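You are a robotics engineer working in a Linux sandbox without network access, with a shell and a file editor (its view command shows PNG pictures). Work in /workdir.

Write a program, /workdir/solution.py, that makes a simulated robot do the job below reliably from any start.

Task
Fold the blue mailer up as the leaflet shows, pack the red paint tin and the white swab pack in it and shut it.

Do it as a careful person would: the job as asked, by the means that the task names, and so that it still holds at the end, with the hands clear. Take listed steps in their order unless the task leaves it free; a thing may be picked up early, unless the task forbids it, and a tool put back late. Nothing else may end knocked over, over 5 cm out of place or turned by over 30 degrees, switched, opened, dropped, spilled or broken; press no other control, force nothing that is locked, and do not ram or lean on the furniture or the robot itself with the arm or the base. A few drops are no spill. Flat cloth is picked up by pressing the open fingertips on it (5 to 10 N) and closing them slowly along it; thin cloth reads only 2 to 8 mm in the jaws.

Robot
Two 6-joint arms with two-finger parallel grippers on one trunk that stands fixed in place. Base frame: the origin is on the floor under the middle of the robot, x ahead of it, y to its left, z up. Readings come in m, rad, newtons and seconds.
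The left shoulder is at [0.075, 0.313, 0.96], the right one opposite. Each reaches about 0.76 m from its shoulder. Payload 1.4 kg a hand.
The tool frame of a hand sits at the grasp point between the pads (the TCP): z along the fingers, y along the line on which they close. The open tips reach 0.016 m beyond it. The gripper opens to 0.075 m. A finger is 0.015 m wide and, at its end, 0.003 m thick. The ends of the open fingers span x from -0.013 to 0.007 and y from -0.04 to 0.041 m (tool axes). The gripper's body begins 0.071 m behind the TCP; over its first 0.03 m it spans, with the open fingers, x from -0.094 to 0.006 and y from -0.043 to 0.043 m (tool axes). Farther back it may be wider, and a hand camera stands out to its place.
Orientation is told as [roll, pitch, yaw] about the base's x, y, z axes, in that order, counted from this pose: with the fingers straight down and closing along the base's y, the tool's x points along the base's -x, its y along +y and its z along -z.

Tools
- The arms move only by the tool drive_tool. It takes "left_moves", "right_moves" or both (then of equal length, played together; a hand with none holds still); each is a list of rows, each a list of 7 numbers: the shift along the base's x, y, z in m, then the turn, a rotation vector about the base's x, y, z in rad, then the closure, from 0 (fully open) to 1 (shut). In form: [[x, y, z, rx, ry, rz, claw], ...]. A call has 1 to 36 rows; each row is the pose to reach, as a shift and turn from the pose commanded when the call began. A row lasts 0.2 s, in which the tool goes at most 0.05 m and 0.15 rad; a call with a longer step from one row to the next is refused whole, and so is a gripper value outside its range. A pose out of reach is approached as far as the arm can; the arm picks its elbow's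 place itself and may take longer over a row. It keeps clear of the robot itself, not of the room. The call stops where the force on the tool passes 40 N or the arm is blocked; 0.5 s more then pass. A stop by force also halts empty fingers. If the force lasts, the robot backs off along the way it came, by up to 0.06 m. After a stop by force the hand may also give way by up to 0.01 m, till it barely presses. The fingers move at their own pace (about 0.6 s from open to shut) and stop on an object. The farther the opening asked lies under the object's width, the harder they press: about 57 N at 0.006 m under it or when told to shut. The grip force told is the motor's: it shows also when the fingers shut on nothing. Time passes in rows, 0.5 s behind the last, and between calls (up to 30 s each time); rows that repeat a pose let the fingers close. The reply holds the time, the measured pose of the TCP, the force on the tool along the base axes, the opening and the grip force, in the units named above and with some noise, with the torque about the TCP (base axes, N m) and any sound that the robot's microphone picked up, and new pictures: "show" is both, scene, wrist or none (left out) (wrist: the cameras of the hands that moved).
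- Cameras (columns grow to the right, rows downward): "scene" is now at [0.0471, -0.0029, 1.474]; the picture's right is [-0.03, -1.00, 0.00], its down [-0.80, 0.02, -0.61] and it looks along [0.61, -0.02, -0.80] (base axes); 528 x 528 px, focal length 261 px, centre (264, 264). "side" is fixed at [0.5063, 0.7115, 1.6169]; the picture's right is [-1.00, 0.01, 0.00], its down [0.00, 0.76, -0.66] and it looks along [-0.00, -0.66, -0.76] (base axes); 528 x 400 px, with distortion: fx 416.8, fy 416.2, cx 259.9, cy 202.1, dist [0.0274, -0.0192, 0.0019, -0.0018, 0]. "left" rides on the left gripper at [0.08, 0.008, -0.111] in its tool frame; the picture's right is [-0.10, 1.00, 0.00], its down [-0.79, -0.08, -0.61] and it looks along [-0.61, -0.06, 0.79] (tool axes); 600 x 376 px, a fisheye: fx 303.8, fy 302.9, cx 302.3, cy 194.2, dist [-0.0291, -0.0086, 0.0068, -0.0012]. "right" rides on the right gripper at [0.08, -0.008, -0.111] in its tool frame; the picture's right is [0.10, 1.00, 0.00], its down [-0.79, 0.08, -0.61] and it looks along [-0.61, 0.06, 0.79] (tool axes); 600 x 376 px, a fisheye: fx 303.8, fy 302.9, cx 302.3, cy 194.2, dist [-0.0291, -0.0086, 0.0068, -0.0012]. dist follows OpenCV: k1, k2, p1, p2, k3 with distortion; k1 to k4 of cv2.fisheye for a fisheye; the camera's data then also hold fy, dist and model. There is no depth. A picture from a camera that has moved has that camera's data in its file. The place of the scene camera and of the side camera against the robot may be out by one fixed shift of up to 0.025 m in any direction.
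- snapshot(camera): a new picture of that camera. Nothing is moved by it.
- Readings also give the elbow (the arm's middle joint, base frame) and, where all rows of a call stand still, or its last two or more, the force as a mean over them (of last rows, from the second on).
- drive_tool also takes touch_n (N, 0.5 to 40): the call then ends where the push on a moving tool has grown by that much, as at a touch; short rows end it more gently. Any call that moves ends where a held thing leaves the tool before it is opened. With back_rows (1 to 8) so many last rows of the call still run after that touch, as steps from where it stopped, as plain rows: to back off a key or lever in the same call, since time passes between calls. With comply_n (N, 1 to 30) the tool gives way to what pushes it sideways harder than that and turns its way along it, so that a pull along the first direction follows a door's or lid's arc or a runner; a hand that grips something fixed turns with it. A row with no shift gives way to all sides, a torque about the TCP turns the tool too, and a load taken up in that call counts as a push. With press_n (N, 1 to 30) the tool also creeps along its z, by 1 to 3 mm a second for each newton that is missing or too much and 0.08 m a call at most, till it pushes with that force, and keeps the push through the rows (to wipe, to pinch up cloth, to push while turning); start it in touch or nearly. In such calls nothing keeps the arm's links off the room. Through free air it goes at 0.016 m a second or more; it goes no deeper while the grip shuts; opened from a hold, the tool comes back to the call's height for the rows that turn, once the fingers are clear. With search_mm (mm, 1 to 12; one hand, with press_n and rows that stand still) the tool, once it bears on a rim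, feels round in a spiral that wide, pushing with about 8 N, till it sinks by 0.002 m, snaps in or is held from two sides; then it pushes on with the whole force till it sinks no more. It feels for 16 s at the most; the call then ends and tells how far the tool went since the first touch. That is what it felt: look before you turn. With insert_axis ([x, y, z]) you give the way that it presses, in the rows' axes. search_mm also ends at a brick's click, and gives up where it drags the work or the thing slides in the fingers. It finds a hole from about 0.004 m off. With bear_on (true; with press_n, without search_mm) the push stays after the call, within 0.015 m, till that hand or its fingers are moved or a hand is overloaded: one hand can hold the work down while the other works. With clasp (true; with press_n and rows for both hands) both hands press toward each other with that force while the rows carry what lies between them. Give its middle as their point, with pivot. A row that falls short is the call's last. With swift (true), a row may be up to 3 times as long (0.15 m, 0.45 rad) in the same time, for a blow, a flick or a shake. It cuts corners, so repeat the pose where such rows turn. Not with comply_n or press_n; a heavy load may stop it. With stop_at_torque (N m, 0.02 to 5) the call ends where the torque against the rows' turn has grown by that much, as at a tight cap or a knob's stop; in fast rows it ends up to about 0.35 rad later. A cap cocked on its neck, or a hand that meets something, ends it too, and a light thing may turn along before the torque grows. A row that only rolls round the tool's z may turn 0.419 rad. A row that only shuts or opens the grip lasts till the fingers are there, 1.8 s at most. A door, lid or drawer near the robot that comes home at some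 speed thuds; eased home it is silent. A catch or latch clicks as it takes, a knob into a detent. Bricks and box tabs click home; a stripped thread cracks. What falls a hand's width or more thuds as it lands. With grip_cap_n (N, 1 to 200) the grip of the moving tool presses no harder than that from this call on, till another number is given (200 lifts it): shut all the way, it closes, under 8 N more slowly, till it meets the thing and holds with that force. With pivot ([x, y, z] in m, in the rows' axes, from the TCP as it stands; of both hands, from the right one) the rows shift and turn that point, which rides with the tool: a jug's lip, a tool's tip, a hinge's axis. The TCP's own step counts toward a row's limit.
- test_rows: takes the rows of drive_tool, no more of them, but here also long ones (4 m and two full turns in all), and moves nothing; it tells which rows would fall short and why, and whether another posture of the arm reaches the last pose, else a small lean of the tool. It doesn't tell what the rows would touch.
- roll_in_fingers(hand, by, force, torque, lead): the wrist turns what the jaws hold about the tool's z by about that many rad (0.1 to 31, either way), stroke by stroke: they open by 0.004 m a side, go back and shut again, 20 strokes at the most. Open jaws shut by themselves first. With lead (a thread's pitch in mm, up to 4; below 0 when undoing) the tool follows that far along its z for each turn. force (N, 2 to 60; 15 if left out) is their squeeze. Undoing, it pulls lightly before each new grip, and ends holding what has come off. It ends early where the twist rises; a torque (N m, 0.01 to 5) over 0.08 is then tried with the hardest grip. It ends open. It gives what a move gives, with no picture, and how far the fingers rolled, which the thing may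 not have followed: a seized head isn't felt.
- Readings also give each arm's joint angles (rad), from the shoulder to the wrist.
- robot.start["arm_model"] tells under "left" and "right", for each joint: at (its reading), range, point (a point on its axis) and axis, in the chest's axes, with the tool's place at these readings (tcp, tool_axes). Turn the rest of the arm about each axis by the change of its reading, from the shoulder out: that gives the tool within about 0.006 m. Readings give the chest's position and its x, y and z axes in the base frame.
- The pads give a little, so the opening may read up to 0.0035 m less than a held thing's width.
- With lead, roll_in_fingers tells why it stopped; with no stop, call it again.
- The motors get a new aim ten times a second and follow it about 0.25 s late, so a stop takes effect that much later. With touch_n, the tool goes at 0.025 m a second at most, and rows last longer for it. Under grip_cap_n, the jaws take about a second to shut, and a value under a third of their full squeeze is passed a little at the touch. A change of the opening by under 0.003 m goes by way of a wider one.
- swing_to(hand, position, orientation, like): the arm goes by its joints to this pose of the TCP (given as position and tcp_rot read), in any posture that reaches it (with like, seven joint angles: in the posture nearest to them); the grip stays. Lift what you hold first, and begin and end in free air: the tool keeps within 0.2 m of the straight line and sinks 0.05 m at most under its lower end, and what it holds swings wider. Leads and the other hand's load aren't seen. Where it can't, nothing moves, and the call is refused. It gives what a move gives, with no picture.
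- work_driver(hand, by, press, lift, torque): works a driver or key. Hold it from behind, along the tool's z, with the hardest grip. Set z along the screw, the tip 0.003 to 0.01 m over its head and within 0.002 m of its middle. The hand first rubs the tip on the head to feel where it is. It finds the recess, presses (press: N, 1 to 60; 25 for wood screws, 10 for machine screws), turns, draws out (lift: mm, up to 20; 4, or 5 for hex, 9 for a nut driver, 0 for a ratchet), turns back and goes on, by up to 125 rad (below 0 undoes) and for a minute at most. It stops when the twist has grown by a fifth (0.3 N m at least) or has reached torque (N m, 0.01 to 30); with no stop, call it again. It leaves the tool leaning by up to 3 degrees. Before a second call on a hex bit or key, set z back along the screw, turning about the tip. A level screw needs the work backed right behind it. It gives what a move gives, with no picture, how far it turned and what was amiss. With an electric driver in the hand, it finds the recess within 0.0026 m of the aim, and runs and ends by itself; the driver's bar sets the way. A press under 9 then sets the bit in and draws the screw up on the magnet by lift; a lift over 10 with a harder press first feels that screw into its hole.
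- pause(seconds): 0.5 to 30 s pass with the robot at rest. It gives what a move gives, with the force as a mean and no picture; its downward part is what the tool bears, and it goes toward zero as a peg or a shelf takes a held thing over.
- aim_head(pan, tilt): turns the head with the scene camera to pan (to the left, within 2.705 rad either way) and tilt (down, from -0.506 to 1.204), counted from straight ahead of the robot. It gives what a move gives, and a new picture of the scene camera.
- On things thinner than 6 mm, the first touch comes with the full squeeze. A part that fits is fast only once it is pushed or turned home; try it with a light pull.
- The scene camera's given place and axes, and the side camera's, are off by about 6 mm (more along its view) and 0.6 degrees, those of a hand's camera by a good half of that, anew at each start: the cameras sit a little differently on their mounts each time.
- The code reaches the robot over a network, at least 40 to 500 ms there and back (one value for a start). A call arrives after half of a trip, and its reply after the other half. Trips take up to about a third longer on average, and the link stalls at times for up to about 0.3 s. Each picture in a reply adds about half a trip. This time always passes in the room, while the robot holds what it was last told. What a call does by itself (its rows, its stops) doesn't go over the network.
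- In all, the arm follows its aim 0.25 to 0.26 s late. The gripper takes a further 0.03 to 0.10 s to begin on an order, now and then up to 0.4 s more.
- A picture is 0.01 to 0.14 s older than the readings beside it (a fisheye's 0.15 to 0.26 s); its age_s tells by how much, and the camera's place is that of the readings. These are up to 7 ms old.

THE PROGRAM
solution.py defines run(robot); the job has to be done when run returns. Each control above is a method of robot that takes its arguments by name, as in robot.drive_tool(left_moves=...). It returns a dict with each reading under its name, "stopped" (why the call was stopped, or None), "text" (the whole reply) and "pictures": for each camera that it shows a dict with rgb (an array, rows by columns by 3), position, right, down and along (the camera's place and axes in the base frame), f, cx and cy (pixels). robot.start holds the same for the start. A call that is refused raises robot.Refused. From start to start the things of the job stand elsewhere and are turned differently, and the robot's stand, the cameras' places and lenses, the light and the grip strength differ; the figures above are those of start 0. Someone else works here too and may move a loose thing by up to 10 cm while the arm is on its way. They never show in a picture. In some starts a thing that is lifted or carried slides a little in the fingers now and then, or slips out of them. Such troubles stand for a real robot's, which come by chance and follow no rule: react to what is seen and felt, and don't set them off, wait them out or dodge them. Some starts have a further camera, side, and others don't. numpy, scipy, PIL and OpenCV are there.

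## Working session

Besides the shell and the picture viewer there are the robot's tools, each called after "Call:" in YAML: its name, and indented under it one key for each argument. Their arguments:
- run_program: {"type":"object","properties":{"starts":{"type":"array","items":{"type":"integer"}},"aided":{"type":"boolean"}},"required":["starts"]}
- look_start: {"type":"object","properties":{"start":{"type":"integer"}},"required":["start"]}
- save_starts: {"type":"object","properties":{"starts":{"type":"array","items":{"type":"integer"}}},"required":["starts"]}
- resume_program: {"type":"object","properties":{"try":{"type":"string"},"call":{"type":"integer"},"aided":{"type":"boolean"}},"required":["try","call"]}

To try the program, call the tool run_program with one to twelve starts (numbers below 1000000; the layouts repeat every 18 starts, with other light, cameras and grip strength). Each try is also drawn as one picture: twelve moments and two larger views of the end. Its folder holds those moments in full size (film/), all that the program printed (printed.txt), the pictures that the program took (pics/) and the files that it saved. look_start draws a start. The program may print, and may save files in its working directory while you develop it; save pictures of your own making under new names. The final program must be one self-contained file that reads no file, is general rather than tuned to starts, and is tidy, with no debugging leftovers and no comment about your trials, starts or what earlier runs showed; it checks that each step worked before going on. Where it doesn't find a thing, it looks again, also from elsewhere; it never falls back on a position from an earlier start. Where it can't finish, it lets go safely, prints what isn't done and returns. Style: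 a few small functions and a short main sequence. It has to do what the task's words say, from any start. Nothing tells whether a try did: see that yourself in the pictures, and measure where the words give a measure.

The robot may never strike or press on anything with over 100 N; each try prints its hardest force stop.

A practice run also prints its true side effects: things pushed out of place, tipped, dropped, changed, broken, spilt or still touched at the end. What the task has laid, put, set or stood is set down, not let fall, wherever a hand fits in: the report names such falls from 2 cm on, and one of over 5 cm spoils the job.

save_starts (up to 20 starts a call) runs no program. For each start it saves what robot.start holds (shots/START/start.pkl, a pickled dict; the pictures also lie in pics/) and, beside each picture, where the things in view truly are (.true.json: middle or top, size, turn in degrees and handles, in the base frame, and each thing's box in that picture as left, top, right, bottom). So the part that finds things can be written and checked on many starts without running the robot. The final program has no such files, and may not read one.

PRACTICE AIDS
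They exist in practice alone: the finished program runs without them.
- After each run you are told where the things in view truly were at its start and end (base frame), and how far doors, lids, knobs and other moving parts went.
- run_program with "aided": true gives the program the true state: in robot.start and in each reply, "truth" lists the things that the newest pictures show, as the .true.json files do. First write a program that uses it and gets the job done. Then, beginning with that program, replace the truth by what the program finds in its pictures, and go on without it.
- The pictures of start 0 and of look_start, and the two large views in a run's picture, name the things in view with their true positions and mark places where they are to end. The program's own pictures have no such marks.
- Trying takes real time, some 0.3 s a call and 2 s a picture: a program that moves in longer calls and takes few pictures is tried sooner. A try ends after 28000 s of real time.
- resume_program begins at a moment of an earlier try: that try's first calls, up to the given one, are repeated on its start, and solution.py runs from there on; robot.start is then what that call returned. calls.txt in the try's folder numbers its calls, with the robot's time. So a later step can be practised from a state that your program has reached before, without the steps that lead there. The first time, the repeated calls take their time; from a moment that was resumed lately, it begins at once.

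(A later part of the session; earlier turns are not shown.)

Call:
run_program:
  starts: [33,18,27,23,32,29,2,3,6,28,12,17]
  aided: true

```text
start 33: the program ran to its end; ended at 196 s after 100 calls; force stops 0; side effects: kit box front is still touched; picture: runs/081_start33/film.png
truly, at the start (base frame, m): blue mailer middle [0.284, -0.054, 0.741], turned -54.0 degrees; red paint tin middle [0.442, 0.273, 0.749], turned -134.0 degrees; blue mailer inside top [0.288, -0.052, 0.743], turned -54.0 degrees; white swab pack middle [0.258, -0.412, 0.75], turned -158.0 degrees; blue mailer right front ear middle [0.282, -0.205, 0.741], turned to -0.0 degrees (shut 90.0, open 0.0); blue mailer left back ear middle [0.286, 0.097, 0.741], turned to 0.0 degrees (shut 90.0, open 0.0); blue mailer left lid wing middle [0.367, 0.142, 0.741], turned to 0.0 degrees (shut 90.0, open 0.0); blue mailer right wall top middle [0.382, -0.19, 0.741], turned to 0.0 degrees (shut 90.0, open 0.0); blue mailer right inner wall middle [0.403, -0.218, 0.741], turned to 0.0 degrees (shut 90.0, open 0.0); blue mailer right outer wall middle [0.361, -0.16, 0.741], turned to -0.0 degrees (shut 90.0, open 0.0); blue mailer back wall middle [0.359, -0.001, 0.741], turned to -0.0 degrees (shut 90.0, open 0.0); blue mailer lid middle [0.431, 0.052, 0.741], turned to -0.0 degrees (shut 90.0, open 0.0); blue mailer left outer wall middle [0.207, 0.052, 0.741], turned to -0.0 degrees (shut 90.0, open 0.0); blue mailer left wall top middle [0.186, 0.081, 0.741], turned to 0.0 degrees (shut 90.0, open 0.0); blue mailer left inner wall middle [0.166, 0.109, 0.741], turned to 0.0 degrees (shut 90.0, open 0.0); blue mailer front wall middle [0.21, -0.108, 0.741], turned to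 0.0 degrees (shut 90.0, open 0.0)
truly, at the end (base frame, m): blue mailer middle [0.274, -0.038, 0.759], turned -86.0 degrees; red paint tin middle [0.398, 0.272, 0.749], turned -179.0 degrees; blue mailer inside top [0.278, -0.037, 0.759], turned -86.0 degrees; white swab pack middle [0.398, -0.357, 0.75], turned -180.0 degrees; blue mailer left inner wall middle [0.26, 0.164, 0.76], turned to -0.0 degrees (shut 90.0, open 0.0); blue mailer right inner wall middle [0.289, -0.239, 0.759], turned to 0.0 degrees (shut 90.0, open 0.0); blue mailer left wall top middle [0.262, 0.129, 0.759], turned to 1.1 degrees (shut 90.0, open 0.0); blue mailer right wall top middle [0.286, -0.204, 0.759], turned to 0.1 degrees (shut 90.0, open 0.0); blue mailer left outer wall middle [0.264, 0.093, 0.759], turned to -0.0 degrees (shut 90.0, open 0.0); blue mailer right outer wall middle [0.284, -0.168, 0.759], turned to 0.3 degrees (shut 90.0, open 0.0); blue mailer left front ear middle [0.179, 0.077, 0.785], turned to 1.2 degrees (shut 90.0, open 0.0); blue mailer right front ear middle [0.197, -0.165, 0.785], turned to 0.2 degrees (shut 90.0, open 0.0); blue mailer left back ear middle [0.352, 0.09, 0.747], turned to 1.2 degrees (shut 90.0, open 0.0); blue mailer right back ear middle [0.37, -0.152, 0.746], turned to -0.3 degrees (shut 90.0, open 0.0); blue mailer right lid wing middle [0.459, -0.133, 0.768], turned to 25.5 degrees (shut 90.0, open 0.0); blue mailer left lid wing middle [0.444, 0.086, 0.757], turned to 0.0 degrees (shut 90.0, open 0.0)
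truly, parts that move: blue mailer right front ear turns from 90 (shut) to 0 (open) degrees: -0 at the start, -0 to 0.2 on the way, 0.2 at the end; blue mailer left back ear turns from 90 (shut) to 0 (open) degrees: 0 at the start, -6.7 to 3.1 on the way, 1.2 at the end; blue mailer left lid wing turns from 90 (shut) to 0 (open) degrees: 0 at the start, 0 to 0 on the way, 0 at the end; blue mailer right wall top turns from 90 (shut) to 0 (open) degrees: 0 at the start, 0 to 0.1 on the way, 0.1 at the end; blue mailer right inner wall turns from 90 (shut) to 0 (open) degrees: 0 at the start, 0 to 0.1 on the way, 0 at the end; blue mailer right outer wall turns from 90 (shut) to 0 (open) degrees: -0 at the start, -0 to 0.3 on the way, 0.3 at the end; blue mailer back wall turns from 90 (shut) to 0 (open) degrees: -0 at the start, -0 to 139.3 on the way, 24.7 at the end; blue mailer lid turns from 90 (shut) to 0 (open) degrees: -0 at the start, -1.8 to 7.9 on the way, -1.3 at the end
Not done: the front wall is not raised

start 18: the program ran to its end; ended at 569 s after 306 calls; force stops 0; side effects: none; picture: runs/081_start18/film.png
truly, at the start (base frame, m): blue mailer middle [0.447, 0.069, 0.741], turned -67.0 degrees; red paint tin middle [0.642, 0.345, 0.749], turned -39.0 degrees; blue mailer inside top [0.451, 0.071, 0.743], turned -67.0 degrees; white swab pack middle [0.668, -0.35, 0.75], turned 31.0 degrees; blue mailer left inner wall middle [0.367, 0.254, 0.741], turned to 0.0 degrees (shut 90.0, open 0.0); blue mailer left wall top middle [0.381, 0.222, 0.741], turned to 0.0 degrees (shut 90.0, open 0.0); blue mailer left outer wall middle [0.395, 0.189, 0.741], turned to -0.0 degrees (shut 90.0, open 0.0); blue mailer left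 back ear middle [0.482, 0.216, 0.741], turned to 0.0 degrees (shut 90.0, open 0.0); blue mailer right front ear middle [0.413, -0.078, 0.741], turned to -0.0 degrees (shut 90.0, open 0.0); blue mailer left lid wing middle [0.57, 0.243, 0.741], turned to 0.0 degrees (shut 90.0, open 0.0)
truly, at the end (base frame, m): blue mailer middle [0.392, -0.003, 0.741], turned -93.0 degrees; red paint tin middle [0.394, 0.004, 0.752], turned -92.0 degrees; white swab pack middle [0.395, -0.008, 0.772], turned 87.0 degrees; blue mailer left wall top middle [0.396, 0.092, 0.807], turned to 86.9 degrees (shut 90.0, open 0.0); blue mailer left lid wing middle [0.399, 0.084, 0.824], turned to 88.3 degrees (shut 90.0, open 0.0); blue mailer left outer wall middle [0.396, 0.095, 0.774], turned to 89.5 degrees (shut 90.0, open 0.0); blue mailer left front ear middle [0.36, 0.094, 0.775], turned to 89.5 degrees (shut 90.0, open 0.0); blue mailer left inner wall middle [0.396, 0.088, 0.775], turned to 92.4 degrees (shut 90.0, open 0.0); blue mailer right lid wing middle [0.391, -0.09, 0.824], turned to 89.6 degrees (shut 90.0, open 0.0); blue mailer right wall top middle [0.387, -0.098, 0.807], turned to 88.6 degrees (shut 90.0, open 0.0); blue mailer right outer wall middle [0.387, -0.102, 0.774], turned to 89.5 degrees (shut 90.0, open 0.0); blue mailer right inner wall middle [0.387, -0.094, 0.775], turned to 90.8 degrees (shut 90.0, open 0.0); blue mailer lid middle [0.411, -0.004, 0.842], turned to 55.7 degrees (shut 90.0, open 0.0); blue mailer right front ear middle [0.351, -0.096, 0.775], turned to 89.5 degrees (shut 90.0, open 0.0); blue mailer tuck flap middle [0.337, 0.0, 0.879], turned to 36.4 degrees (shut 90.0, open 0.0); blue mailer front wall middle [0.329, 0.0, 0.774],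 turned to 84.0 degrees (shut 90.0, open 0.0)
truly, parts that move: blue mailer left inner wall turns from 90 (shut) to 0 (open) degrees: 0 at the start, 0 to 108.9 on the way, 92.4 at the end; blue mailer left wall top turns from 90 (shut) to 0 (open) degrees: 0 at the start, 0 to 90.2 on the way, 86.9 at the end; blue mailer left outer wall turns from 90 (shut) to 0 (open) degrees: -0 at the start, -0.1 to 90.4 on the way, 89.5 at the end; blue mailer left back ear turns from 90 (shut) to 0 (open) degrees: 0 at the start, -6.2 to 172 on the way, 89.5 at the end; blue mailer right front ear turns from 90 (shut) to 0 (open) degrees: -0 at the start, -2.2 to 172 on the way, 89.5 at the end; blue mailer left lid wing turns from 90 (shut) to 0 (open) degrees: 0 at the start, -0.3 to 167.4 on the way, 88.3 at the end; blue mailer left front ear turns from 90 (shut) to 0 (open) degrees: -0 at the start, -0.3 to 165.8 on the way, 89.5 at the end; blue mailer front wall turns from 90 (shut) to 0 (open) degrees: 0 at the start, -0.2 to 89.6 on the way, 84 at the end

start 27: the program ran to its end; ended at 810 s after 350 calls; force stops 0; side effects: none; picture: runs/081_start27/film.png
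truly, at the start (base frame, m): blue mailer middle [0.291, 0.026, 0.741], turned -127.0 degrees; red paint tin middle [0.37, 0.338, 0.749], turned 151.0 degrees; blue mailer inside top [0.294, 0.023, 0.743], turned -127.0 degrees; white swab pack middle [0.255, -0.275, 0.75], turned 14.0 degrees; blue mailer right lid wing middle [0.368, -0.173, 0.741], turned to 0.0 degrees (shut 90.0, open 0.0); blue mailer left front ear middle [0.292, 0.177, 0.741], turned to -0.0 degrees (shut 90.0, open 0.0); blue mailer right back ear middle [0.289, -0.126, 0.741], turned to 0.0 degrees (shut 90.0, open 0.0); blue mailer left wall top middle [0.391, 0.158, 0.741], turned to 0.0 degrees (shut 90.0, open 0.0); blue mailer left inner wall middle [0.413, 0.187, 0.741], turned to 0.0 degrees (shut 90.0, open 0.0); blue mailer left outer wall middle [0.37, 0.13, 0.741], turned to -0.0 degrees (shut 90.0, open 0.0); blue mailer lid middle [0.435, -0.084, 0.741], turned to -0.0 degrees (shut 90.0, open 0.0); blue mailer back wall middle [0.364, -0.03, 0.741], turned to -0.0 degrees (shut 90.0, open 0.0); blue mailer tuck flap middle [0.504, -0.136, 0.741], turned to -0.0 degrees (shut 90.0, open 0.0); blue mailer right outer wall middle [0.211, -0.079, 0.741], turned to -0.0 degrees (shut 90.0, open 0.0); blue mailer left back ear middle [0.436, 0.068, 0.741], turned to 0.0 degrees (shut 90.0, open 0.0); blue mailer right wall top middle [0.19, -0.107, 0.741], turned to 0.0 degrees (shut 90.0, open 0.0)
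truly, at the end (base frame, m): blue mailer left wall top middle [0.396, 0.084, 0.807], turned to 86.9 degrees (shut 90.0, open 0.0); blue mailer left outer wall middle [0.396, 0.087, 0.774], turned to 89.5 degrees (shut 90.0, open 0.0); blue mailer left inner wall middle [0.396, 0.08, 0.775], turned to 92.5 degrees (shut 90.0, open 0.0); blue mailer left front ear middle [0.36, 0.085, 0.775], turned to 89.5 degrees (shut 90.0, open 0.0); blue mailer right wall top middle [0.392, -0.107, 0.807], turned to 87.7 degrees (shut 90.0, open 0.0); blue mailer right outer wall middle [0.392, -0.11, 0.774], turned to 89.5 degrees (shut 90.0, open 0.0); blue mailer right lid wing middle [0.398, -0.099, 0.78], turned to 89.1 degrees (shut 90.0, open 0.0); blue mailer right inner wall middle [0.392, -0.103, 0.775], turned to 91.6 degrees (shut 90.0, open 0.0); blue mailer right front ear middle [0.356, -0.106, 0.775], turned to 89.5 degrees (shut 90.0, open 0.0); blue mailer lid middle [0.4, -0.012, 0.804], turned to 96.1 degrees (shut 90.0, open 0.0); blue mailer tuck flap middle [0.34, -0.01, 0.773], turned to 82.8 degrees (shut 90.0, open 0.0); blue mailer back wall middle [0.455, -0.013, 0.774], turned to 86.2 degrees (shut 90.0, open 0.0); blue mailer front wall middle [0.332, -0.01, 0.774], turned to 84.0 degrees (shut 90.0, open 0.0); mailer leaflet middle [0.709, -0.021, 0.873], turned -92.0 degrees
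truly, parts that move: blue mailer right lid wing turns from 90 (shut) to 0 (open) degrees: 0 at the start, 0 to 157 on the way, 89.1 at the end; blue mailer left front ear turns from 90 (shut) to 0 (open) degrees: -0 at the start, -0 to 162.2 on the way, 89.5 at the end; blue mailer right back ear turns from 90 (shut) to 0 (open) degrees: 0 at the start, -7.3 to 171.2 on the way, 89.5 at the end; blue mailer left wall top turns from 90 (shut) to 0 (open) degrees: 0 at the start, -0.2 to 93.1 on the way, 86.9 at the end; blue mailer left inner wall turns from 90 (shut) to 0 (open) degrees: 0 at the start, 0 to 111.2 on the way, 92.5 at the end; blue mailer left outer wall turns from 90 (shut) to 0 (open) degrees: -0 at the start, -0.1 to 90.5 on the way, 89.5 at the end; blue mailer lid turns from 90 (shut) to 0 (open) degrees: -0 at the start, -18.4 to 96.1 on the way, 96.1 at the end; blue mailer back wall turns from 90 (shut) to 0 (open) degrees: -0 at the start, -0 to 140.6 on the way, 86.2 at the end

start 23: the program ran to its end; ended at 658 s after 303 calls; force stops 0; side effects: white swab pack was let fall 3 cm into its place; picture: runs/081_start23/film.png
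truly, at the start (base frame, m): blue mailer middle [0.426, -0.192, 0.741], turned -102.0 degrees; red paint tin middle [0.59, 0.192, 0.749], turned -26.0 degrees; blue mailer inside top [0.43, -0.193, 0.743], turned -102.0 degrees; white swab pack middle [0.512, -0.47, 0.75], turned -49.0 degrees; blue mailer right inner wall middle [0.383, -0.39, 0.741], turned to 0.0 degrees (shut 90.0, open 0.0); blue mailer right wall top middle [0.391, -0.355, 0.741], turned to 0.0 degrees (shut 90.0, open 0.0); blue mailer right front ear middle [0.312, -0.291, 0.741], turned to -0.0 degrees (shut 90.0, open 0.0); blue mailer right outer wall middle [0.398, -0.32, 0.741], turned to -0.0 degrees (shut 90.0, open 0.0); measuring jug middle [0.67, 0.55, 0.982], turned 100.0 degrees; sponge middle [0.55, 0.71, 0.926]; blue mailer right back ear middle [0.488, -0.33, 0.741], turned to 0.0 degrees (shut 90.0, open 0.0)
truly, at the end (base frame, m): blue mailer left wall top middle [0.379, 0.026, 0.807], turned to 87.5 degrees (shut 90.0, open 0.0); blue mailer left outer wall middle [0.379, 0.029, 0.774], turned to 89.5 degrees (shut 90.0, open 0.0); blue mailer left inner wall middle [0.379, 0.022, 0.775], turned to 91.9 degrees (shut 90.0, open 0.0); blue mailer left front ear middle [0.343, 0.027, 0.775], turned to 89.5 degrees (shut 90.0, open 0.0); blue mailer right wall top middle [0.37, -0.165, 0.807], turned to 88.5 degrees (shut 90.0, open 0.0); blue mailer right outer wall middle [0.37, -0.168, 0.774], turned to 89.5 degrees (shut 90.0, open 0.0); blue mailer right lid wing middle [0.378, -0.155, 0.78], turned to 92.9 degrees (shut 90.0, open 0.0); blue mailer right inner wall middle [0.371, -0.161, 0.775], turned to 90.8 degrees (shut 90.0, open 0.0); blue mailer right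 front ear middle [0.334, -0.163, 0.775], turned to 89.5 degrees (shut 90.0, open 0.0); blue mailer lid middle [0.381, -0.07, 0.804], turned to 96.5 degrees (shut 90.0, open 0.0); blue mailer tuck flap middle [0.321, -0.067, 0.773], turned to 82.4 degrees (shut 90.0, open 0.0); blue mailer front wall middle [0.313, -0.066, 0.774], turned to 84.0 degrees (shut 90.0, open 0.0); blue mailer back wall middle [0.436, -0.072, 0.774], turned to 85.8 degrees (shut 90.0, open 0.0)
truly, parts that move: blue mailer right inner wall turns from 90 (shut) to 0 (open) degrees: 0 at the start, 0 to 110.2 on the way, 90.8 at the end; blue mailer right wall top turns from 90 (shut) to 0 (open) degrees: 0 at the start, 0 to 97.1 on the way, 88.5 at the end; blue mailer right front ear turns from 90 (shut) to 0 (open) degrees: -0 at the start, -3.1 to 169.9 on the way, 89.5 at the end; blue mailer right outer wall turns from 90 (shut) to 0 (open) degrees: -0 at the start, -0 to 90.4 on the way, 89.5 at the end; blue mailer right back ear turns from 90 (shut) to 0 (open) degrees: 0 at the start, -5.2 to 169.5 on the way, 89.5 at the end; blue mailer left inner wall turns from 90 (shut) to 0 (open) degrees: 0 at the start, 0 to 111.5 on the way, 91.9 at the end; blue mailer front wall turns from 90 (shut) to 0 (open) degrees: 0 at the start, -0.2 to 91.1 on the way, 84 at the end; blue mailer left front ear turns from 90 (shut) to 0 (open) degrees: -0 at the start, -3.1 to 161.9 on the way, 89.5 at the end

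start 32: the program ran to its end; ended at 594 s after 317 calls; force stops 0; side effects: none; picture: runs/081_start32/film.png
truly, at the start (base frame, m): blue mailer middle [0.465, -0.042, 0.741], turned -116.0 degrees; red paint tin middle [0.669, 0.195, 0.749], turned 139.0 degrees; blue mailer inside top [0.469, -0.044, 0.743], turned -116.0 degrees; white swab pack middle [0.633, -0.44, 0.75], turned -149.0 degrees; blue mailer right inner wall middle [0.377, -0.224, 0.741], turned to 0.0 degrees (shut 90.0, open 0.0); blue mailer right wall top middle [0.392, -0.192, 0.741], turned to 0.0 degrees (shut 90.0, open 0.0); blue mailer left front ear middle [0.437, 0.106, 0.741], turned to -0.0 degrees (shut 90.0, open 0.0)
truly, at the end (base frame, m): blue mailer middle [0.405, 0.004, 0.741], turned -92.0 degrees; red paint tin middle [0.404, 0.011, 0.752], turned 89.0 degrees; white swab pack middle [0.404, 0.002, 0.772], turned -93.0 degrees; blue mailer left wall top middle [0.409, 0.099, 0.807], turned to 87.0 degrees (shut 90.0, open 0.0); blue mailer left lid wing middle [0.413, 0.091, 0.825], turned to 89.2 degrees (shut 90.0, open 0.0); blue mailer left outer wall middle [0.409, 0.102, 0.774], turned to 89.5 degrees (shut 90.0, open 0.0); blue mailer left front ear middle [0.373, 0.1, 0.775], turned to 89.5 degrees (shut 90.0, open 0.0); blue mailer left inner wall middle [0.409, 0.095, 0.775], turned to 92.4 degrees (shut 90.0, open 0.0); blue mailer right lid wing middle [0.406, -0.083, 0.824], turned to 91.0 degrees (shut 90.0, open 0.0); blue mailer right wall top middle [0.401, -0.091, 0.807], turned to 88.0 degrees (shut 90.0, open 0.0); blue mailer right outer wall middle [0.401, -0.095, 0.774], turned to 89.5 degrees (shut 90.0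, open 0.0); blue mailer right inner wall middle [0.401, -0.088, 0.775], turned to 91.3 degrees (shut 90.0, open 0.0); blue mailer lid middle [0.425, 0.003, 0.843], turned to 55.5 degrees (shut 90.0, open 0.0); blue mailer tuck flap middle [0.352, 0.006, 0.88], turned to 38.2 degrees (shut 90.0, open 0.0); blue mailer right front ear middle [0.365, -0.09, 0.775], turned to 89.5 degrees (shut 90.0, open 0.0); blue mailer front wall middle [0.343, 0.006, 0.774], turned to 84.0 degrees (shut 90.0, open 0.0)
truly, parts that move: blue mailer right inner wall turns from 90 (shut) to 0 (open) degrees: 0 at the start, 0 to 110.5 on the way, 91.3 at the end; blue mailer right wall top turns from 90 (shut) to 0 (open) degrees: 0 at the start, 0 to 91.1 on the way, 88 at the end; blue mailer left front ear turns from 90 (shut) to 0 (open) degrees: -0 at the start, -1.7 to 162.7 on the way, 89.5 at the end; blue mailer right outer wall turns from 90 (shut) to 0 (open) degrees: -0 at the start, -0 to 90.5 on the way, 89.5 at the end; blue mailer right back ear turns from 90 (shut) to 0 (open) degrees: 0 at the start, -4.6 to 171.9 on the way, 89.5 at the end; blue mailer left wall top turns from 90 (shut) to 0 (open) degrees: 0 at the start, 0 to 94 on the way, 87 at the end; blue mailer left outer wall turns from 90 (shut) to 0 (open) degrees: -0 at the start, -0.1 to 90.4 on the way, 89.5 at the end; blue mailer left inner wall turns from 90 (shut) to 0 (open) degrees: 0 at the start, 0 to 111.5 on the way, 92.4 at the end

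start 29: the program ran to its end; ended at 540 s after 297 calls; force stops 0; side effects: none; picture: runs/081_start29/film.png
truly, at the start (base frame, m): blue mailer middle [0.296, -0.025, 0.741], turned -75.0 degrees; red paint tin middle [0.351, 0.33, 0.749], turned -66.0 degrees; blue mailer inside top [0.3, -0.024, 0.743], turned -75.0 degrees; white swab pack middle [0.414, -0.356, 0.75], turned 127.0 degrees; blue mailer left back ear middle [0.351, 0.115, 0.741], turned to 0.0 degrees (shut 90.0, open 0.0); blue mailer left outer wall middle [0.262, 0.101, 0.741], turned to -0.0 degrees (shut 90.0, open 0.0); blue mailer left wall top middle [0.252, 0.135, 0.741], turned to 0.0 degrees (shut 90.0, open 0.0); blue mailer left inner wall middle [0.243, 0.169, 0.741], turned to 0.0 degrees (shut 90.0, open 0.0); blue mailer left lid wing middle [0.442, 0.13, 0.741], turned to 0.0 degrees (shut 90.0, open 0.0); blue mailer back wall middle [0.385, -0.001, 0.741], turned to -0.0 degrees (shut 90.0, open 0.0); blue mailer left front ear middle [0.177, 0.068, 0.741], turned to -0.0 degrees (shut 90.0, open 0.0); blue mailer right outer wall middle [0.331, -0.152, 0.741], turned to -0.0 degrees (shut 90.0, open 0.0); blue mailer right wall top middle [0.34, -0.186, 0.741], turned to 0.0 degrees (shut 90.0, open 0.0); blue mailer right front ear middle [0.241, -0.166, 0.741], turned to -0.0 degrees (shut 90.0, open 0.0); blue mailer right inner wall middle [0.35, -0.22, 0.741], turned to 0.0 degrees (shut 90.0, open 0.0); blue mailer lid middle [0.471, 0.023, 0.741], turned to -0.0 degrees (shut 90.0, open 0.0)
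truly, at the end (base frame, m): blue mailer middle [0.377, -0.001, 0.741], turned -94.0 degrees; red paint tin middle [0.375, 0.164, 0.749], turned -91.0 degrees; blue mailer inside top [0.381, -0.001, 0.743], turned -94.0 degrees; white swab pack middle [0.386, 0.072, 0.784], turned -117.0 degrees; blue mailer left lid wing middle [0.395, 0.085, 0.839], turned to 89.7 degrees (shut 90.0, open 0.0); blue mailer left wall top middle [0.384, 0.094, 0.807], turned to 86.8 degrees (shut 90.0, open 0.0); blue mailer left outer wall middle [0.384, 0.098, 0.774], turned to 89.5 degrees (shut 90.0, open 0.0); blue mailer left front ear middle [0.348, 0.097, 0.775], turned to 89.5 degrees (shut 90.0, open 0.0); blue mailer left inner wall middle [0.384, 0.091, 0.775], turned to 92.5 degrees (shut 90.0, open 0.0); blue mailer right lid wing middle [0.383, -0.089, 0.839], turned to 87.8 degrees (shut 90.0, open 0.0); blue mailer right wall top middle [0.37, -0.096, 0.807], turned to 88.0 degrees (shut 90.0, open 0.0); blue mailer right outer wall middle [0.37, -0.099, 0.774], turned to 89.5 degrees (shut 90.0, open 0.0); blue mailer right inner wall middle [0.37, -0.092, 0.775], turned to 91.4 degrees (shut 90.0, open 0.0); blue mailer right front ear middle [0.334, -0.093, 0.775], turned to 89.5 degrees (shut 90.0, open 0.0); blue mailer tuck flap middle [0.348, 0.002, 0.889], turned to 73.7 degrees (shut 90.0, open 0.0); blue mailer lid middle [0.409, -0.003, 0.853], turned to 41.8 degrees (shut 90.0, open 0.0)
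truly, parts that move: blue mailer left back ear turns from 90 (shut) to 0 (open) degrees: 0 at the start, -5.2 to 172 on the way, 89.5 at the end; blue mailer left outer wall turns from 90 (shut) to 0 (open) degrees: -0 at the start, -0.1 to 90.4 on the way, 89.5 at the end; blue mailer left wall top turns from 90 (shut) to 0 (open) degrees: 0 at the start, 0 to 92 on the way, 86.8 at the end; blue mailer left inner wall turns from 90 (shut) to 0 (open) degrees: 0 at the start, 0 to 110.9 on the way, 92.5 at the end; blue mailer left lid wing turns from 90 (shut) to 0 (open) degrees: 0 at the start, 0 to 170 on the way, 89.7 at the end; blue mailer back wall turns from 90 (shut) to 0 (open) degrees: -0 at the start, -0 to 139.1 on the way, 84 at the end; blue mailer left front ear turns from 90 (shut) to 0 (open) degrees: -0 at the start, -0 to 161.5 on the way, 89.5 at the end; blue mailer right outer wall turns from 90 (shut) to 0 (open) degrees: -0 at the start, -0 to 90.5 on the way, 89.5 at the end

start 2: the program ran to its end; ended at 666 s after 321 calls; force stops 1, the hardest at 40 N; side effects: kit box on the floor; picture: runs/081_start2/film.png
truly, at the start (base frame, m): blue mailer middle [0.433, 0.067, 0.741], turned -72.0 degrees; red paint tin middle [0.683, 0.327, 0.749], turned 3.0 degrees; blue mailer inside top [0.437, 0.068, 0.743], turned -72.0 degrees; white swab pack middle [0.563, -0.296, 0.75], turned -104.0 degrees; blue mailer left inner wall middle [0.37, 0.259, 0.741], turned to 0.0 degrees (shut 90.0, open 0.0); blue mailer left wall top middle [0.381, 0.226, 0.741], turned to 0.0 degrees (shut 90.0, open 0.0); blue mailer left outer wall middle [0.392, 0.192, 0.741], turned to -0.0 degrees (shut 90.0, open 0.0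); blue mailer left front ear middle [0.31, 0.155, 0.741], turned to -0.0 degrees (shut 90.0, open 0.0); blue mailer right front ear middle [0.385, -0.076, 0.741], turned to -0.0 degrees (shut 90.0, open 0.0); blue mailer right inner wall middle [0.495, -0.125, 0.741], turned to 0.0 degrees (shut 90.0, open 0.0)
truly, at the end (base frame, m): blue mailer middle [0.303, 0.168, 0.06], turned -32.0 degrees; red paint tin middle [0.322, 0.212, 0.012], turned -32.0 degrees; blue mailer inside top [0.303, 0.169, 0.056], turned -32.0 degrees; white swab pack middle [0.455, -0.115, 0.75], turned 132.0 degrees; mailer leaflet middle [0.9, 0.095, 0.873], turned -92.0 degrees
truly, parts that move: blue mailer left inner wall turns from 90 (shut) to 0 (open) degrees: 0 at the start, 0 to 110.8 on the way, 92.5 at the end; blue mailer left wall top turns from 90 (shut) to 0 (open) degrees: 0 at the start, 0 to 87.8 on the way, 86.8 at the end; blue mailer left outer wall turns from 90 (shut) to 0 (open) degrees: -0 at the start, -0.1 to 90.4 on the way, 89.6 at the end; blue mailer left front ear turns from 90 (shut) to 0 (open) degrees: -0 at the start, -0 to 164.6 on the way, 89.5 at the end; blue mailer right front ear turns from 90 (shut) to 0 (open) degrees: -0 at the start, -2.6 to 169.2 on the way, 89.5 at the end; blue mailer right inner wall turns from 90 (shut) to 0 (open) degrees: 0 at the start, -0.1 to 112.8 on the way, 90.5 at the end; blue mailer left back ear turns from 90 (shut) to 0 (open) degrees: 0 at the start, -5.3 to 172 on the way, 89.5 at the end; blue mailer front wall turns from 90 (shut) to 0 (open) degrees: 0 at the start, -0.3 to 92.3 on the way, 88.2 at the end
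Not done: the lid's right wing is not folded

start 3: the program ran to its end; ended at 640 s after 321 calls; force stops 0; side effects: none; picture: runs/081_start3/film.png
truly, at the start (base frame, m): blue mailer middle [0.437, 0.057, 0.741], turned -86.0 degrees; red paint tin middle [0.528, 0.406, 0.749], turned 172.0 degrees; blue mailer inside top [0.441, 0.057, 0.743], turned -86.0 degrees; white swab pack middle [0.572, -0.282, 0.75], turned 108.0 degrees; blue mailer left front ear middle [0.338, 0.171, 0.741], turned to -0.0 degrees (shut 90.0, open 0.0); blue mailer front wall middle [0.346, 0.05, 0.741], turned to 0.0 degrees (shut 90.0, open 0.0); blue mailer left outer wall middle [0.427, 0.187, 0.741], turned to -0.0 degrees (shut 90.0, open 0.0); blue mailer left wall top middle [0.424, 0.223, 0.741], turned to 0.0 degrees (shut 90.0, open 0.0); blue mailer left inner wall middle [0.422, 0.258, 0.741], turned to 0.0 degrees (shut 90.0, open 0.0); blue mailer left back ear middle [0.518, 0.184, 0.741], turned to 0.0 degrees (shut 90.0, open 0.0); blue mailer right front ear middle [0.356, -0.071, 0.741], turned to -0.0 degrees (shut 90.0, open 0.0); blue mailer back wall middle [0.528, 0.063, 0.741], turned to -0.0 degrees (shut 90.0, open 0.0); blue mailer right outer wall middle [0.447, -0.074, 0.741], turned to -0.0 degrees (shut 90.0, open 0.0); blue mailer right wall top middle [0.449, -0.11, 0.741], turned to 0.0 degrees (shut 90.0, open 0.0); blue mailer left lid wing middle [0.61, 0.181, 0.741], turned to 0.0 degrees (shut 90.0, open 0.0); blue mailer right back ear middle [0.536, -0.058, 0.741], turned to 0.0 degrees (shut 90.0, open 0.0)
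truly, at the end (base frame, m): blue mailer left wall top middle [0.381, 0.094, 0.807], turned to 86.3 degrees (shut 90.0, open 0.0); blue mailer left outer wall middle [0.381, 0.097, 0.774], turned to 89.5 degrees (shut 90.0, open 0.0); blue mailer left front ear middle [0.345, 0.095, 0.775], turned to 89.5 degrees (shut 90.0, open 0.0); blue mailer left inner wall middle [0.38, 0.09, 0.775], turned to 93.0 degrees (shut 90.0, open 0.0); blue mailer right wall top middle [0.374, -0.097, 0.807], turned to 87.9 degrees (shut 90.0, open 0.0); blue mailer right outer wall middle [0.374, -0.1, 0.774], turned to 89.5 degrees (shut 90.0, open 0.0); blue mailer right lid wing middle [0.38, -0.088, 0.78], turned to 91.3 degrees (shut 90.0, open 0.0); blue mailer right inner wall middle [0.374, -0.093, 0.775], turned to 91.5 degrees (shut 90.0, open 0.0); blue mailer right front ear middle [0.338, -0.095, 0.775], turned to 89.5 degrees (shut 90.0, open 0.0); blue mailer lid middle [0.383, -0.002, 0.804], turned to 95.8 degrees (shut 90.0, open 0.0); blue mailer tuck flap middle [0.323, 0.0, 0.773], turned to 83.2 degrees (shut 90.0, open 0.0); blue mailer front wall middle [0.315, 0.001, 0.774], turned to 83.9 degrees (shut 90.0, open 0.0); blue mailer back wall middle [0.438, -0.004, 0.774], turned to 86.5 degrees (shut 90.0, open 0.0)
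truly, parts that move: blue mailer left front ear turns from 90 (shut) to 0 (open) degrees: -0 at the start, -0 to 163.8 on the way, 89.5 at the end; blue mailer front wall turns from 90 (shut) to 0 (open) degrees: 0 at the start, 0 to 89.8 on the way, 83.9 at the end; blue mailer left outer wall turns from 90 (shut) to 0 (open) degrees: -0 at the start, -0.1 to 90.4 on the way, 89.5 at the end; blue mailer left wall top turns from 90 (shut) to 0 (open) degrees: 0 at the start, 0 to 89 on the way, 86.3 at the end; blue mailer left inner wall turns from 90 (shut) to 0 (open) degrees: 0 at the start, 0 to 110.3 on the way, 93 at the end; blue mailer left back ear turns from 90 (shut) to 0 (open) degrees: 0 at the start, -5.6 to 172 on the way, 89.5 at the end; blue mailer right front ear turns from 90 (shut) to 0 (open) degrees: -0 at the start, -0 to 170.1 on the way, 89.5 at the end; blue mailer back wall turns from 90 (shut) to 0 (open) degrees: -0 at the start, -0.1 to 139.2 on the way, 86.5 at the end

start 6: the program ran to its end; ended at 564 s after 259 calls; force stops 0; side effects: none; picture: runs/081_start6/film.png
truly, at the start (base frame, m): blue mailer middle [0.393, 0.061, 0.741], turned -81.0 degrees; red paint tin middle [0.438, 0.381, 0.749], turned 3.0 degrees; blue mailer inside top [0.397, 0.062, 0.743], turned -81.0 degrees; white swab pack middle [0.311, -0.238, 0.75], turned 136.0 degrees; blue mailer left inner wall middle [0.362, 0.261, 0.741], turned to 0.0 degrees (shut 90.0, open 0.0); blue mailer left wall top middle [0.368, 0.226, 0.741], turned to 0.0 degrees (shut 90.0, open 0.0); blue mailer left front ear middle [0.285, 0.168, 0.741], turned to -0.0 degrees (shut 90.0, open 0.0); blue mailer left outer wall middle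 [0.373, 0.191, 0.741], turned to -0.0 degrees (shut 90.0, open 0.0); blue mailer right front ear middle [0.322, -0.072, 0.741], turned to -0.0 degrees (shut 90.0, open 0.0); blue mailer front wall middle [0.302, 0.048, 0.741], turned to 0.0 degrees (shut 90.0, open 0.0); blue mailer right outer wall middle [0.412, -0.068, 0.741], turned to -0.0 degrees (shut 90.0, open 0.0); blue mailer left back ear middle [0.464, 0.194, 0.741], turned to 0.0 degrees (shut 90.0, open 0.0); blue mailer right wall top middle [0.418, -0.104, 0.741], turned to 0.0 degrees (shut 90.0, open 0.0); blue mailer right inner wall middle [0.423, -0.139, 0.741], turned to 0.0 degrees (shut 90.0, open 0.0); blue mailer back wall middle [0.483, 0.075, 0.741], turned to -0.0 degrees (shut 90.0, open 0.0); blue mailer right back ear middle [0.5, -0.045, 0.741], turned to 0.0 degrees (shut 90.0, open 0.0)
truly, at the end (base frame, m): blue mailer middle [0.387, 0.026, 0.741], turned -88.0 degrees; red paint tin middle [0.472, 0.359, 0.749], turned 1.0 degrees; blue mailer inside top [0.391, 0.026, 0.743], turned -88.0 degrees; white swab pack middle [0.477, -0.314, 0.75], turned -179.0 degrees; blue mailer right wall top middle [0.393, -0.114, 0.795], turned to 47.5 degrees (shut 90.0, open 0.0); blue mailer right inner wall middle [0.392, -0.087, 0.816], turned to 48.4 degrees (shut 90.0, open 0.0); blue mailer right lid wing middle [0.457, -0.078, 0.866], turned to 33.3 degrees (shut 90.0, open 0.0); blue mailer left wall top middle [0.383, 0.121, 0.807], turned to 88.0 degrees (shut 90.0, open 0.0); blue mailer right outer wall middle [0.392, -0.093, 0.766], turned to 49.6 degrees (shut 90.0, open 0.0); blue mailer left lid wing middle [0.461, 0.14, 0.863], turned to 1.2 degrees (shut 90.0, open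 0.0); blue mailer left outer wall middle [0.383, 0.125, 0.774], turned to 89.5 degrees (shut 90.0, open 0.0); blue mailer left front ear middle [0.347, 0.12, 0.775], turned to 89.5 degrees (shut 90.0, open 0.0); blue mailer left inner wall middle [0.383, 0.117, 0.775], turned to 91.3 degrees (shut 90.0, open 0.0); blue mailer right back ear middle [0.427, -0.068, 0.775], turned to 88.4 degrees (shut 90.0, open 0.0); blue mailer left back ear middle [0.419, 0.123, 0.775], turned to 89.5 degrees (shut 90.0, open 0.0); blue mailer right front ear middle [0.355, -0.071, 0.775], turned to 88.6 degrees (shut 90.0, open 0.0)
truly, parts that move: blue mailer left inner wall turns from 90 (shut) to 0 (open) degrees: 0 at the start, 0 to 109 on the way, 91.3 at the end; blue mailer left wall top turns from 90 (shut) to 0 (open) degrees: 0 at the start, 0 to 89.4 on the way, 88 at the end; blue mailer left front ear turns from 90 (shut) to 0 (open) degrees: -0 at the start, -0 to 160.5 on the way, 89.5 at the end; blue mailer left outer wall turns from 90 (shut) to 0 (open) degrees: -0 at the start, -0.1 to 90.4 on the way, 89.5 at the end; blue mailer right front ear turns from 90 (shut) to 0 (open) degrees: -0 at the start, -0 to 171.9 on the way, 88.6 at the end; blue mailer front wall turns from 90 (shut) to 0 (open) degrees: 0 at the start, 0 to 87.6 on the way, 84 at the end; blue mailer right outer wall turns from 90 (shut) to 0 (open) degrees: -0 at the start, -0 to 90.5 on the way, 49.6 at the end; blue mailer left back ear turns from 90 (shut) to 0 (open) degrees: 0 at the start, -6.8 to 171.9 on the way, 89.5 at the end
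Not done: the right side wall is not locked

start 28: the program ran to its end; ended at 643 s after 269 calls; force stops 2, the hardest at 44 N; side effects: none; picture: runs/081_start28/film.png
truly, at the start (base frame, m): blue mailer middle [0.344, -0.004, 0.741], turned -76.0 degrees; red paint tin middle [0.382, 0.308, 0.749], turned 156.0 degrees; blue mailer inside top [0.348, -0.003, 0.743], turned -76.0 degrees; white swab pack middle [0.27, -0.332, 0.75], turned -10.0 degrees; blue mailer right front ear middle [0.287, -0.144, 0.741], turned to -0.0 degrees (shut 90.0, open 0.0); blue mailer right outer wall middle [0.376, -0.131, 0.741], turned to -0.0 degrees (shut 90.0, open 0.0); blue mailer right wall top middle [0.385, -0.166, 0.741], turned to 0.0 degrees (shut 90.0, open 0.0); blue mailer front wall middle [0.256, -0.027, 0.741], turned to 0.0 degrees (shut 90.0, open 0.0); blue mailer right inner wall middle [0.394, -0.2, 0.741], turned to 0.0 degrees (shut 90.0, open 0.0); blue mailer right back ear middle [0.461, -0.1, 0.741], turned to 0.0 degrees (shut 90.0, open 0.0); blue mailer left front ear middle [0.227, 0.091, 0.741], turned to -0.0 degrees (shut 90.0, open 0.0); blue mailer left outer wall middle [0.312, 0.123, 0.741], turned to -0.0 degrees (shut 90.0, open 0.0); blue mailer left wall top middle [0.303, 0.157, 0.741], turned to 0.0 degrees (shut 90.0, open 0.0); blue mailer left inner wall middle [0.294, 0.192, 0.741], turned to 0.0 degrees (shut 90.0, open 0.0); blue mailer back wall middle [0.433, 0.018, 0.741], turned to -0.0 degrees (shut 90.0, open 0.0); blue mailer left back ear middle [0.402, 0.135, 0.741], turned to 0.0 degrees (shut 90.0, open 0.0)
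truly, at the end (base frame, m): blue mailer middle [0.276, -0.147, 0.741], turned -22.0 degrees; red paint tin middle [0.452, 0.31, 0.749], turned 179.0 degrees; blue mailer inside top [0.277, -0.143, 0.743], turned -22.0 degrees; white swab pack middle [0.453, -0.32, 0.75], turned -1.0 degrees; blue mailer lid middle [0.297, -0.093, 0.863], turned to 13.5 degrees (shut 90.0, open 0.0); blue mailer right lid wing middle [0.399, -0.138, 0.863], turned to 7.1 degrees (shut 90.0, open 0.0); blue mailer back wall middle [0.299, -0.089, 0.774], turned to 84.1 degrees (shut 90.0, open 0.0); blue mailer tuck flap middle [0.293, -0.104, 0.949], turned to 0.6 degrees (shut 90.0, open 0.0); blue mailer right back ear middle [0.377, -0.149, 0.775], turned to 89.7 degrees (shut 90.0, open 0.0); blue mailer right wall top middle [0.364, -0.183, 0.807], turned to 83.1 degrees (shut 90.0, open 0.0); blue mailer left lid wing middle [0.194, -0.052, 0.864], turned to 1.3 degrees (shut 90.0, open 0.0); blue mailer right inner wall middle [0.36, -0.181, 0.775], turned to 96.2 degrees (shut 90.0, open 0.0); blue mailer right outer wall middle [0.367, -0.184, 0.774], turned to 89.6 degrees (shut 90.0, open 0.0); blue mailer left back ear middle [0.201, -0.078, 0.775], turned to 89.6 degrees (shut 90.0, open 0.0); blue mailer front wall middle [0.254, -0.201, 0.774], turned to 90.9 degrees (shut 90.0, open 0.0); blue mailer left wall top middle [0.187, -0.111, 0.807], turned to 88.3 degrees (shut 90.0, open 0.0)
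truly, parts that move: blue mailer right front ear turns from 90 (shut) to 0 (open) degrees: -0 at the start, -0 to 172 on the way, 89.5 at the end; blue mailer right outer wall turns from 90 (shut) to 0 (open) degrees: -0 at the start, -0 to 90.6 on the way, 89.6 at the end; blue mailer right wall top turns from 90 (shut) to 0 (open) degrees: 0 at the start, 0 to 91.2 on the way, 83.1 at the end; blue mailer front wall turns from 90 (shut) to 0 (open) degrees: 0 at the start, 0 to 91.2 on the way, 90.9 at the end; blue mailer right inner wall turns from 90 (shut) to 0 (open) degrees: 0 at the start, 0 to 111.3 on the way, 96.2 at the end; blue mailer right back ear turns from 90 (shut) to 0 (open) degrees: 0 at the start, -5.9 to 169.2 on the way, 89.7 at the end; blue mailer left front ear turns from 90 (shut) to 0 (open) degrees: -0 at the start, -0 to 168.7 on the way, 89.5 at the end; blue mailer left outer wall turns from 90 (shut) to 0 (open) degrees: -0 at the start, -0.1 to 90.5 on the way, 89.6 at the end
Not done: the right side wall is not locked

start 12: the program ran to its end; ended at 547 s after 221 calls; force stops 0; side effects: none; picture: runs/081_start12/film.png
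truly, at the start (base frame, m): blue mailer middle [0.438, -0.028, 0.741], turned -88.0 degrees; red paint tin middle [0.34, 0.253, 0.749], turned -107.0 degrees; blue mailer inside top [0.442, -0.028, 0.743], turned -88.0 degrees; white swab pack middle [0.574, -0.423, 0.75], turned -169.0 degrees; blue mailer left front ear middle [0.344, 0.09, 0.741], turned to -0.0 degrees (shut 90.0, open 0.0); blue mailer front wall middle [0.347, -0.032, 0.741], turned to 0.0 degrees (shut 90.0, open 0.0); blue mailer left outer wall middle [0.434, 0.102, 0.741], turned to -0.0 degrees (shut 90.0, open 0.0); blue mailer left wall top middle [0.433, 0.138, 0.741], turned to 0.0 degrees (shut 90.0, open 0.0); blue mailer left inner wall middle [0.431, 0.174, 0.741], turned to 0.0 degrees (shut 90.0, open 0.0); blue mailer left back ear middle [0.524, 0.096, 0.741], turned to 0.0 degrees (shut 90.0, open 0.0); blue mailer right front ear middle [0.352, -0.153, 0.741], turned to -0.0 degrees (shut 90.0, open 0.0); blue mailer back wall middle [0.53, -0.025, 0.741], turned to -0.0 degrees (shut 90.0, open 0.0); blue mailer right inner wall middle [0.445, -0.23, 0.741], turned to 0.0 degrees (shut 90.0, open 0.0); blue mailer right outer wall middle [0.443, -0.159, 0.741], turned to -0.0 degrees (shut 90.0, open 0.0); blue mailer right wall top middle [0.444, -0.195, 0.741], turned to 0.0 degrees (shut 90.0, open 0.0)
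truly, at the end (base frame, m): blue mailer middle [0.378, -0.027, 0.741], turned -91.0 degrees; red paint tin middle [0.485, 0.278, 0.749], turned -179.0 degrees; blue mailer inside top [0.382, -0.028, 0.743], turned -91.0 degrees; white swab pack middle [0.489, -0.35, 0.75], turned 180.0 degrees; blue mailer right inner wall middle [0.375, -0.222, 0.77], turned to -0.1 degrees (shut 90.0, open 0.0); blue mailer right lid wing middle [0.43, -0.139, 0.864], turned to 8.1 degrees (shut 90.0, open 0.0); blue mailer left lid wing middle [0.436, 0.083, 0.865], turned to 1.0 degrees (shut 90.0, open 0.0); blue mailer left wall top middle [0.379, 0.068, 0.807], turned to 88.4 degrees (shut 90.0, open 0.0); blue mailer right wall top middle [0.375, -0.193, 0.749], turned to 31.8 degrees (shut 90.0, open 0.0); blue mailer left outer wall middle [0.379, 0.071, 0.774], turned to 89.6 degrees (shut 90.0, open 0.0); blue mailer left front ear middle [0.343, 0.068, 0.775], turned to 89.5 degrees (shut 90.0, open 0.0); blue mailer left inner wall middle [0.379, 0.064, 0.775], turned to 90.9 degrees (shut 90.0, open 0.0); blue mailer right outer wall middle [0.376, -0.158, 0.744], turned to 4.8 degrees (shut 90.0, open 0.0); blue mailer left back ear middle [0.411, 0.067, 0.772], turned to 89.5 degrees (shut 90.0, open 0.0); blue mailer right front ear middle [0.335, -0.137, 0.775], turned to 55.3 degrees (shut 90.0, open 0.0); blue mailer right back ear middle [0.408, -0.124, 0.772], turned to 88.0 degrees (shut 90.0, open 0.0)
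truly, parts that move: blue mailer left front ear turns from 90 (shut) to 0 (open) degrees: -0 at the start, -0 to 161.4 on the way, 89.5 at the end; blue mailer front wall turns from 90 (shut) to 0 (open) degrees: 0 at the start, 0 to 91.2 on the way, 84.1 at the end; blue mailer left outer wall turns from 90 (shut) to 0 (open) degrees: -0 at the start, -0.1 to 90.5 on the way, 89.6 at the end; blue mailer left wall top turns from 90 (shut) to 0 (open) degrees: 0 at the start, 0 to 89.3 on the way, 88.4 at the end; blue mailer left inner wall turns from 90 (shut) to 0 (open) degrees: 0 at the start, 0 to 117 on the way, 90.9 at the end; blue mailer left back ear turns from 90 (shut) to 0 (open) degrees: 0 at the start, -6.2 to 172 on the way, 89.5 at the end; blue mailer right front ear turns from 90 (shut) to 0 (open) degrees: -0 at the start, -0 to 166.6 on the way, 55.3 at the end; blue mailer back wall turns from 90 (shut) to 0 (open) degrees: -0 at the start, -0 to 139.2 on the way, 91.1 at the end
Not done: the right side wall is not locked

start 17: the program ran to its end; ended at 800 s after 340 calls; force stops 0; side effects: kit swabs was dropped, not set down; white swab pack was let fall 6 cm into its place; picture: runs/081_start17/film.png
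truly, at the start (base frame, m): blue mailer middle [0.404, -0.054, 0.741], turned -72.0 degrees; red paint tin middle [0.49, 0.293, 0.749], turned 42.0 degrees; blue mailer inside top [0.408, -0.052, 0.743], turned -72.0 degrees; white swab pack middle [0.534, -0.421, 0.75], turned 75.0 degrees; blue mailer left wall top middle [0.352, 0.105, 0.741], turned to 0.0 degrees (shut 90.0, open 0.0); blue mailer left inner wall middle [0.341, 0.138, 0.741], turned to 0.0 degrees (shut 90.0, open 0.0); blue mailer left outer wall middle [0.363, 0.071, 0.741], turned to -0.0 degrees (shut 90.0, open 0.0); blue mailer left front ear middle [0.281, 0.034, 0.741], turned to -0.0 degrees (shut 90.0, open 0.0); blue mailer left back ear middle [0.452, 0.09, 0.741], turned to 0.0 degrees (shut 90.0, open 0.0); blue mailer front wall middle [0.317, -0.082, 0.741], turned to 0.0 degrees (shut 90.0, open 0.0); blue mailer back wall middle [0.491, -0.025, 0.741], turned to -0.0 degrees (shut 90.0, open 0.0); blue mailer left lid wing middle [0.543, 0.108, 0.741], turned to 0.0 degrees (shut 90.0, open 0.0); blue mailer lid middle [0.577, 0.003, 0.741], turned to -0.0 degrees (shut 90.0, open 0.0); blue mailer right front ear middle [0.356, -0.197, 0.741], turned to -0.0 degrees (shut 90.0, open 0.0); blue mailer right outer wall middle [0.445, -0.178, 0.741], turned to -0.0 degrees (shut 90.0, open 0.0); blue mailer right back ear middle [0.527, -0.141, 0.741], turned to 0.0 degrees (shut 90.0, open 0.0)
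truly, at the end (base frame, m): white swab pack middle [0.44, -0.16, 0.75], turned -41.0 degrees; blue mailer left wall top middle [0.382, 0.087, 0.807], turned to 86.3 degrees (shut 90.0, open 0.0); blue mailer left outer wall middle [0.382, 0.091, 0.774], turned to 89.5 degrees (shut 90.0, open 0.0); blue mailer left front ear middle [0.346, 0.089, 0.775], turned to 89.5 degrees (shut 90.0, open 0.0); blue mailer left inner wall middle [0.382, 0.084, 0.775], turned to 93.1 degrees (shut 90.0, open 0.0); blue mailer right wall top middle [0.37, -0.103, 0.807], turned to 88.4 degrees (shut 90.0, open 0.0); blue mailer right outer wall middle [0.37, -0.106, 0.774], turned to 89.5 degrees (shut 90.0, open 0.0); blue mailer right lid wing middle [0.377, -0.095, 0.78], turned to 89.1 degrees (shut 90.0, open 0.0); blue mailer right inner wall middle [0.371, -0.099, 0.775], turned to 90.9 degrees (shut 90.0, open 0.0); blue mailer right front ear middle [0.334, -0.1, 0.775], turned to 89.5 degrees (shut 90.0, open 0.0); blue mailer lid middle [0.382, -0.008, 0.804], turned to 95.8 degrees (shut 90.0, open 0.0); blue mailer tuck flap middle [0.323, -0.004, 0.773], turned to 83.2 degrees (shut 90.0, open 0.0); blue mailer front wall middle [0.314, -0.004, 0.774], turned to 84.0 degrees (shut 90.0, open 0.0); blue mailer back wall middle [0.437, -0.012, 0.774], turned to 86.5 degrees (shut 90.0, open 0.0)
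truly, parts that move: blue mailer left wall top turns from 90 (shut) to 0 (open) degrees: 0 at the start, -0.6 to 89.3 on the way, 86.3 at the end; blue mailer left inner wall turns from 90 (shut) to 0 (open) degrees: 0 at the start, 0 to 109.2 on the way, 93.1 at the end; blue mailer left outer wall turns from 90 (shut) to 0 (open) degrees: -0 at the start, -0.1 to 90.5 on the way, 89.5 at the end; blue mailer left front ear turns from 90 (shut) to 0 (open) degrees: -0 at the start, -0 to 165.1 on the way, 89.5 at the end; blue mailer left back ear turns from 90 (shut) to 0 (open) degrees: 0 at the start, -6.5 to 171.8 on the way, 89.5 at the end; blue mailer front wall turns from 90 (shut) to 0 (open) degrees: 0 at the start, 0 to 90.5 on the way, 84 at the end; blue mailer back wall turns from 90 (shut) to 0 (open) degrees: -0 at the start, -0 to 139.5 on the way, 86.5 at the end; blue mailer left lid wing turns from 90 (shut) to 0 (open) degrees: 0 at the start, -0.1 to 168.2 on the way, 93.2 at the end
```

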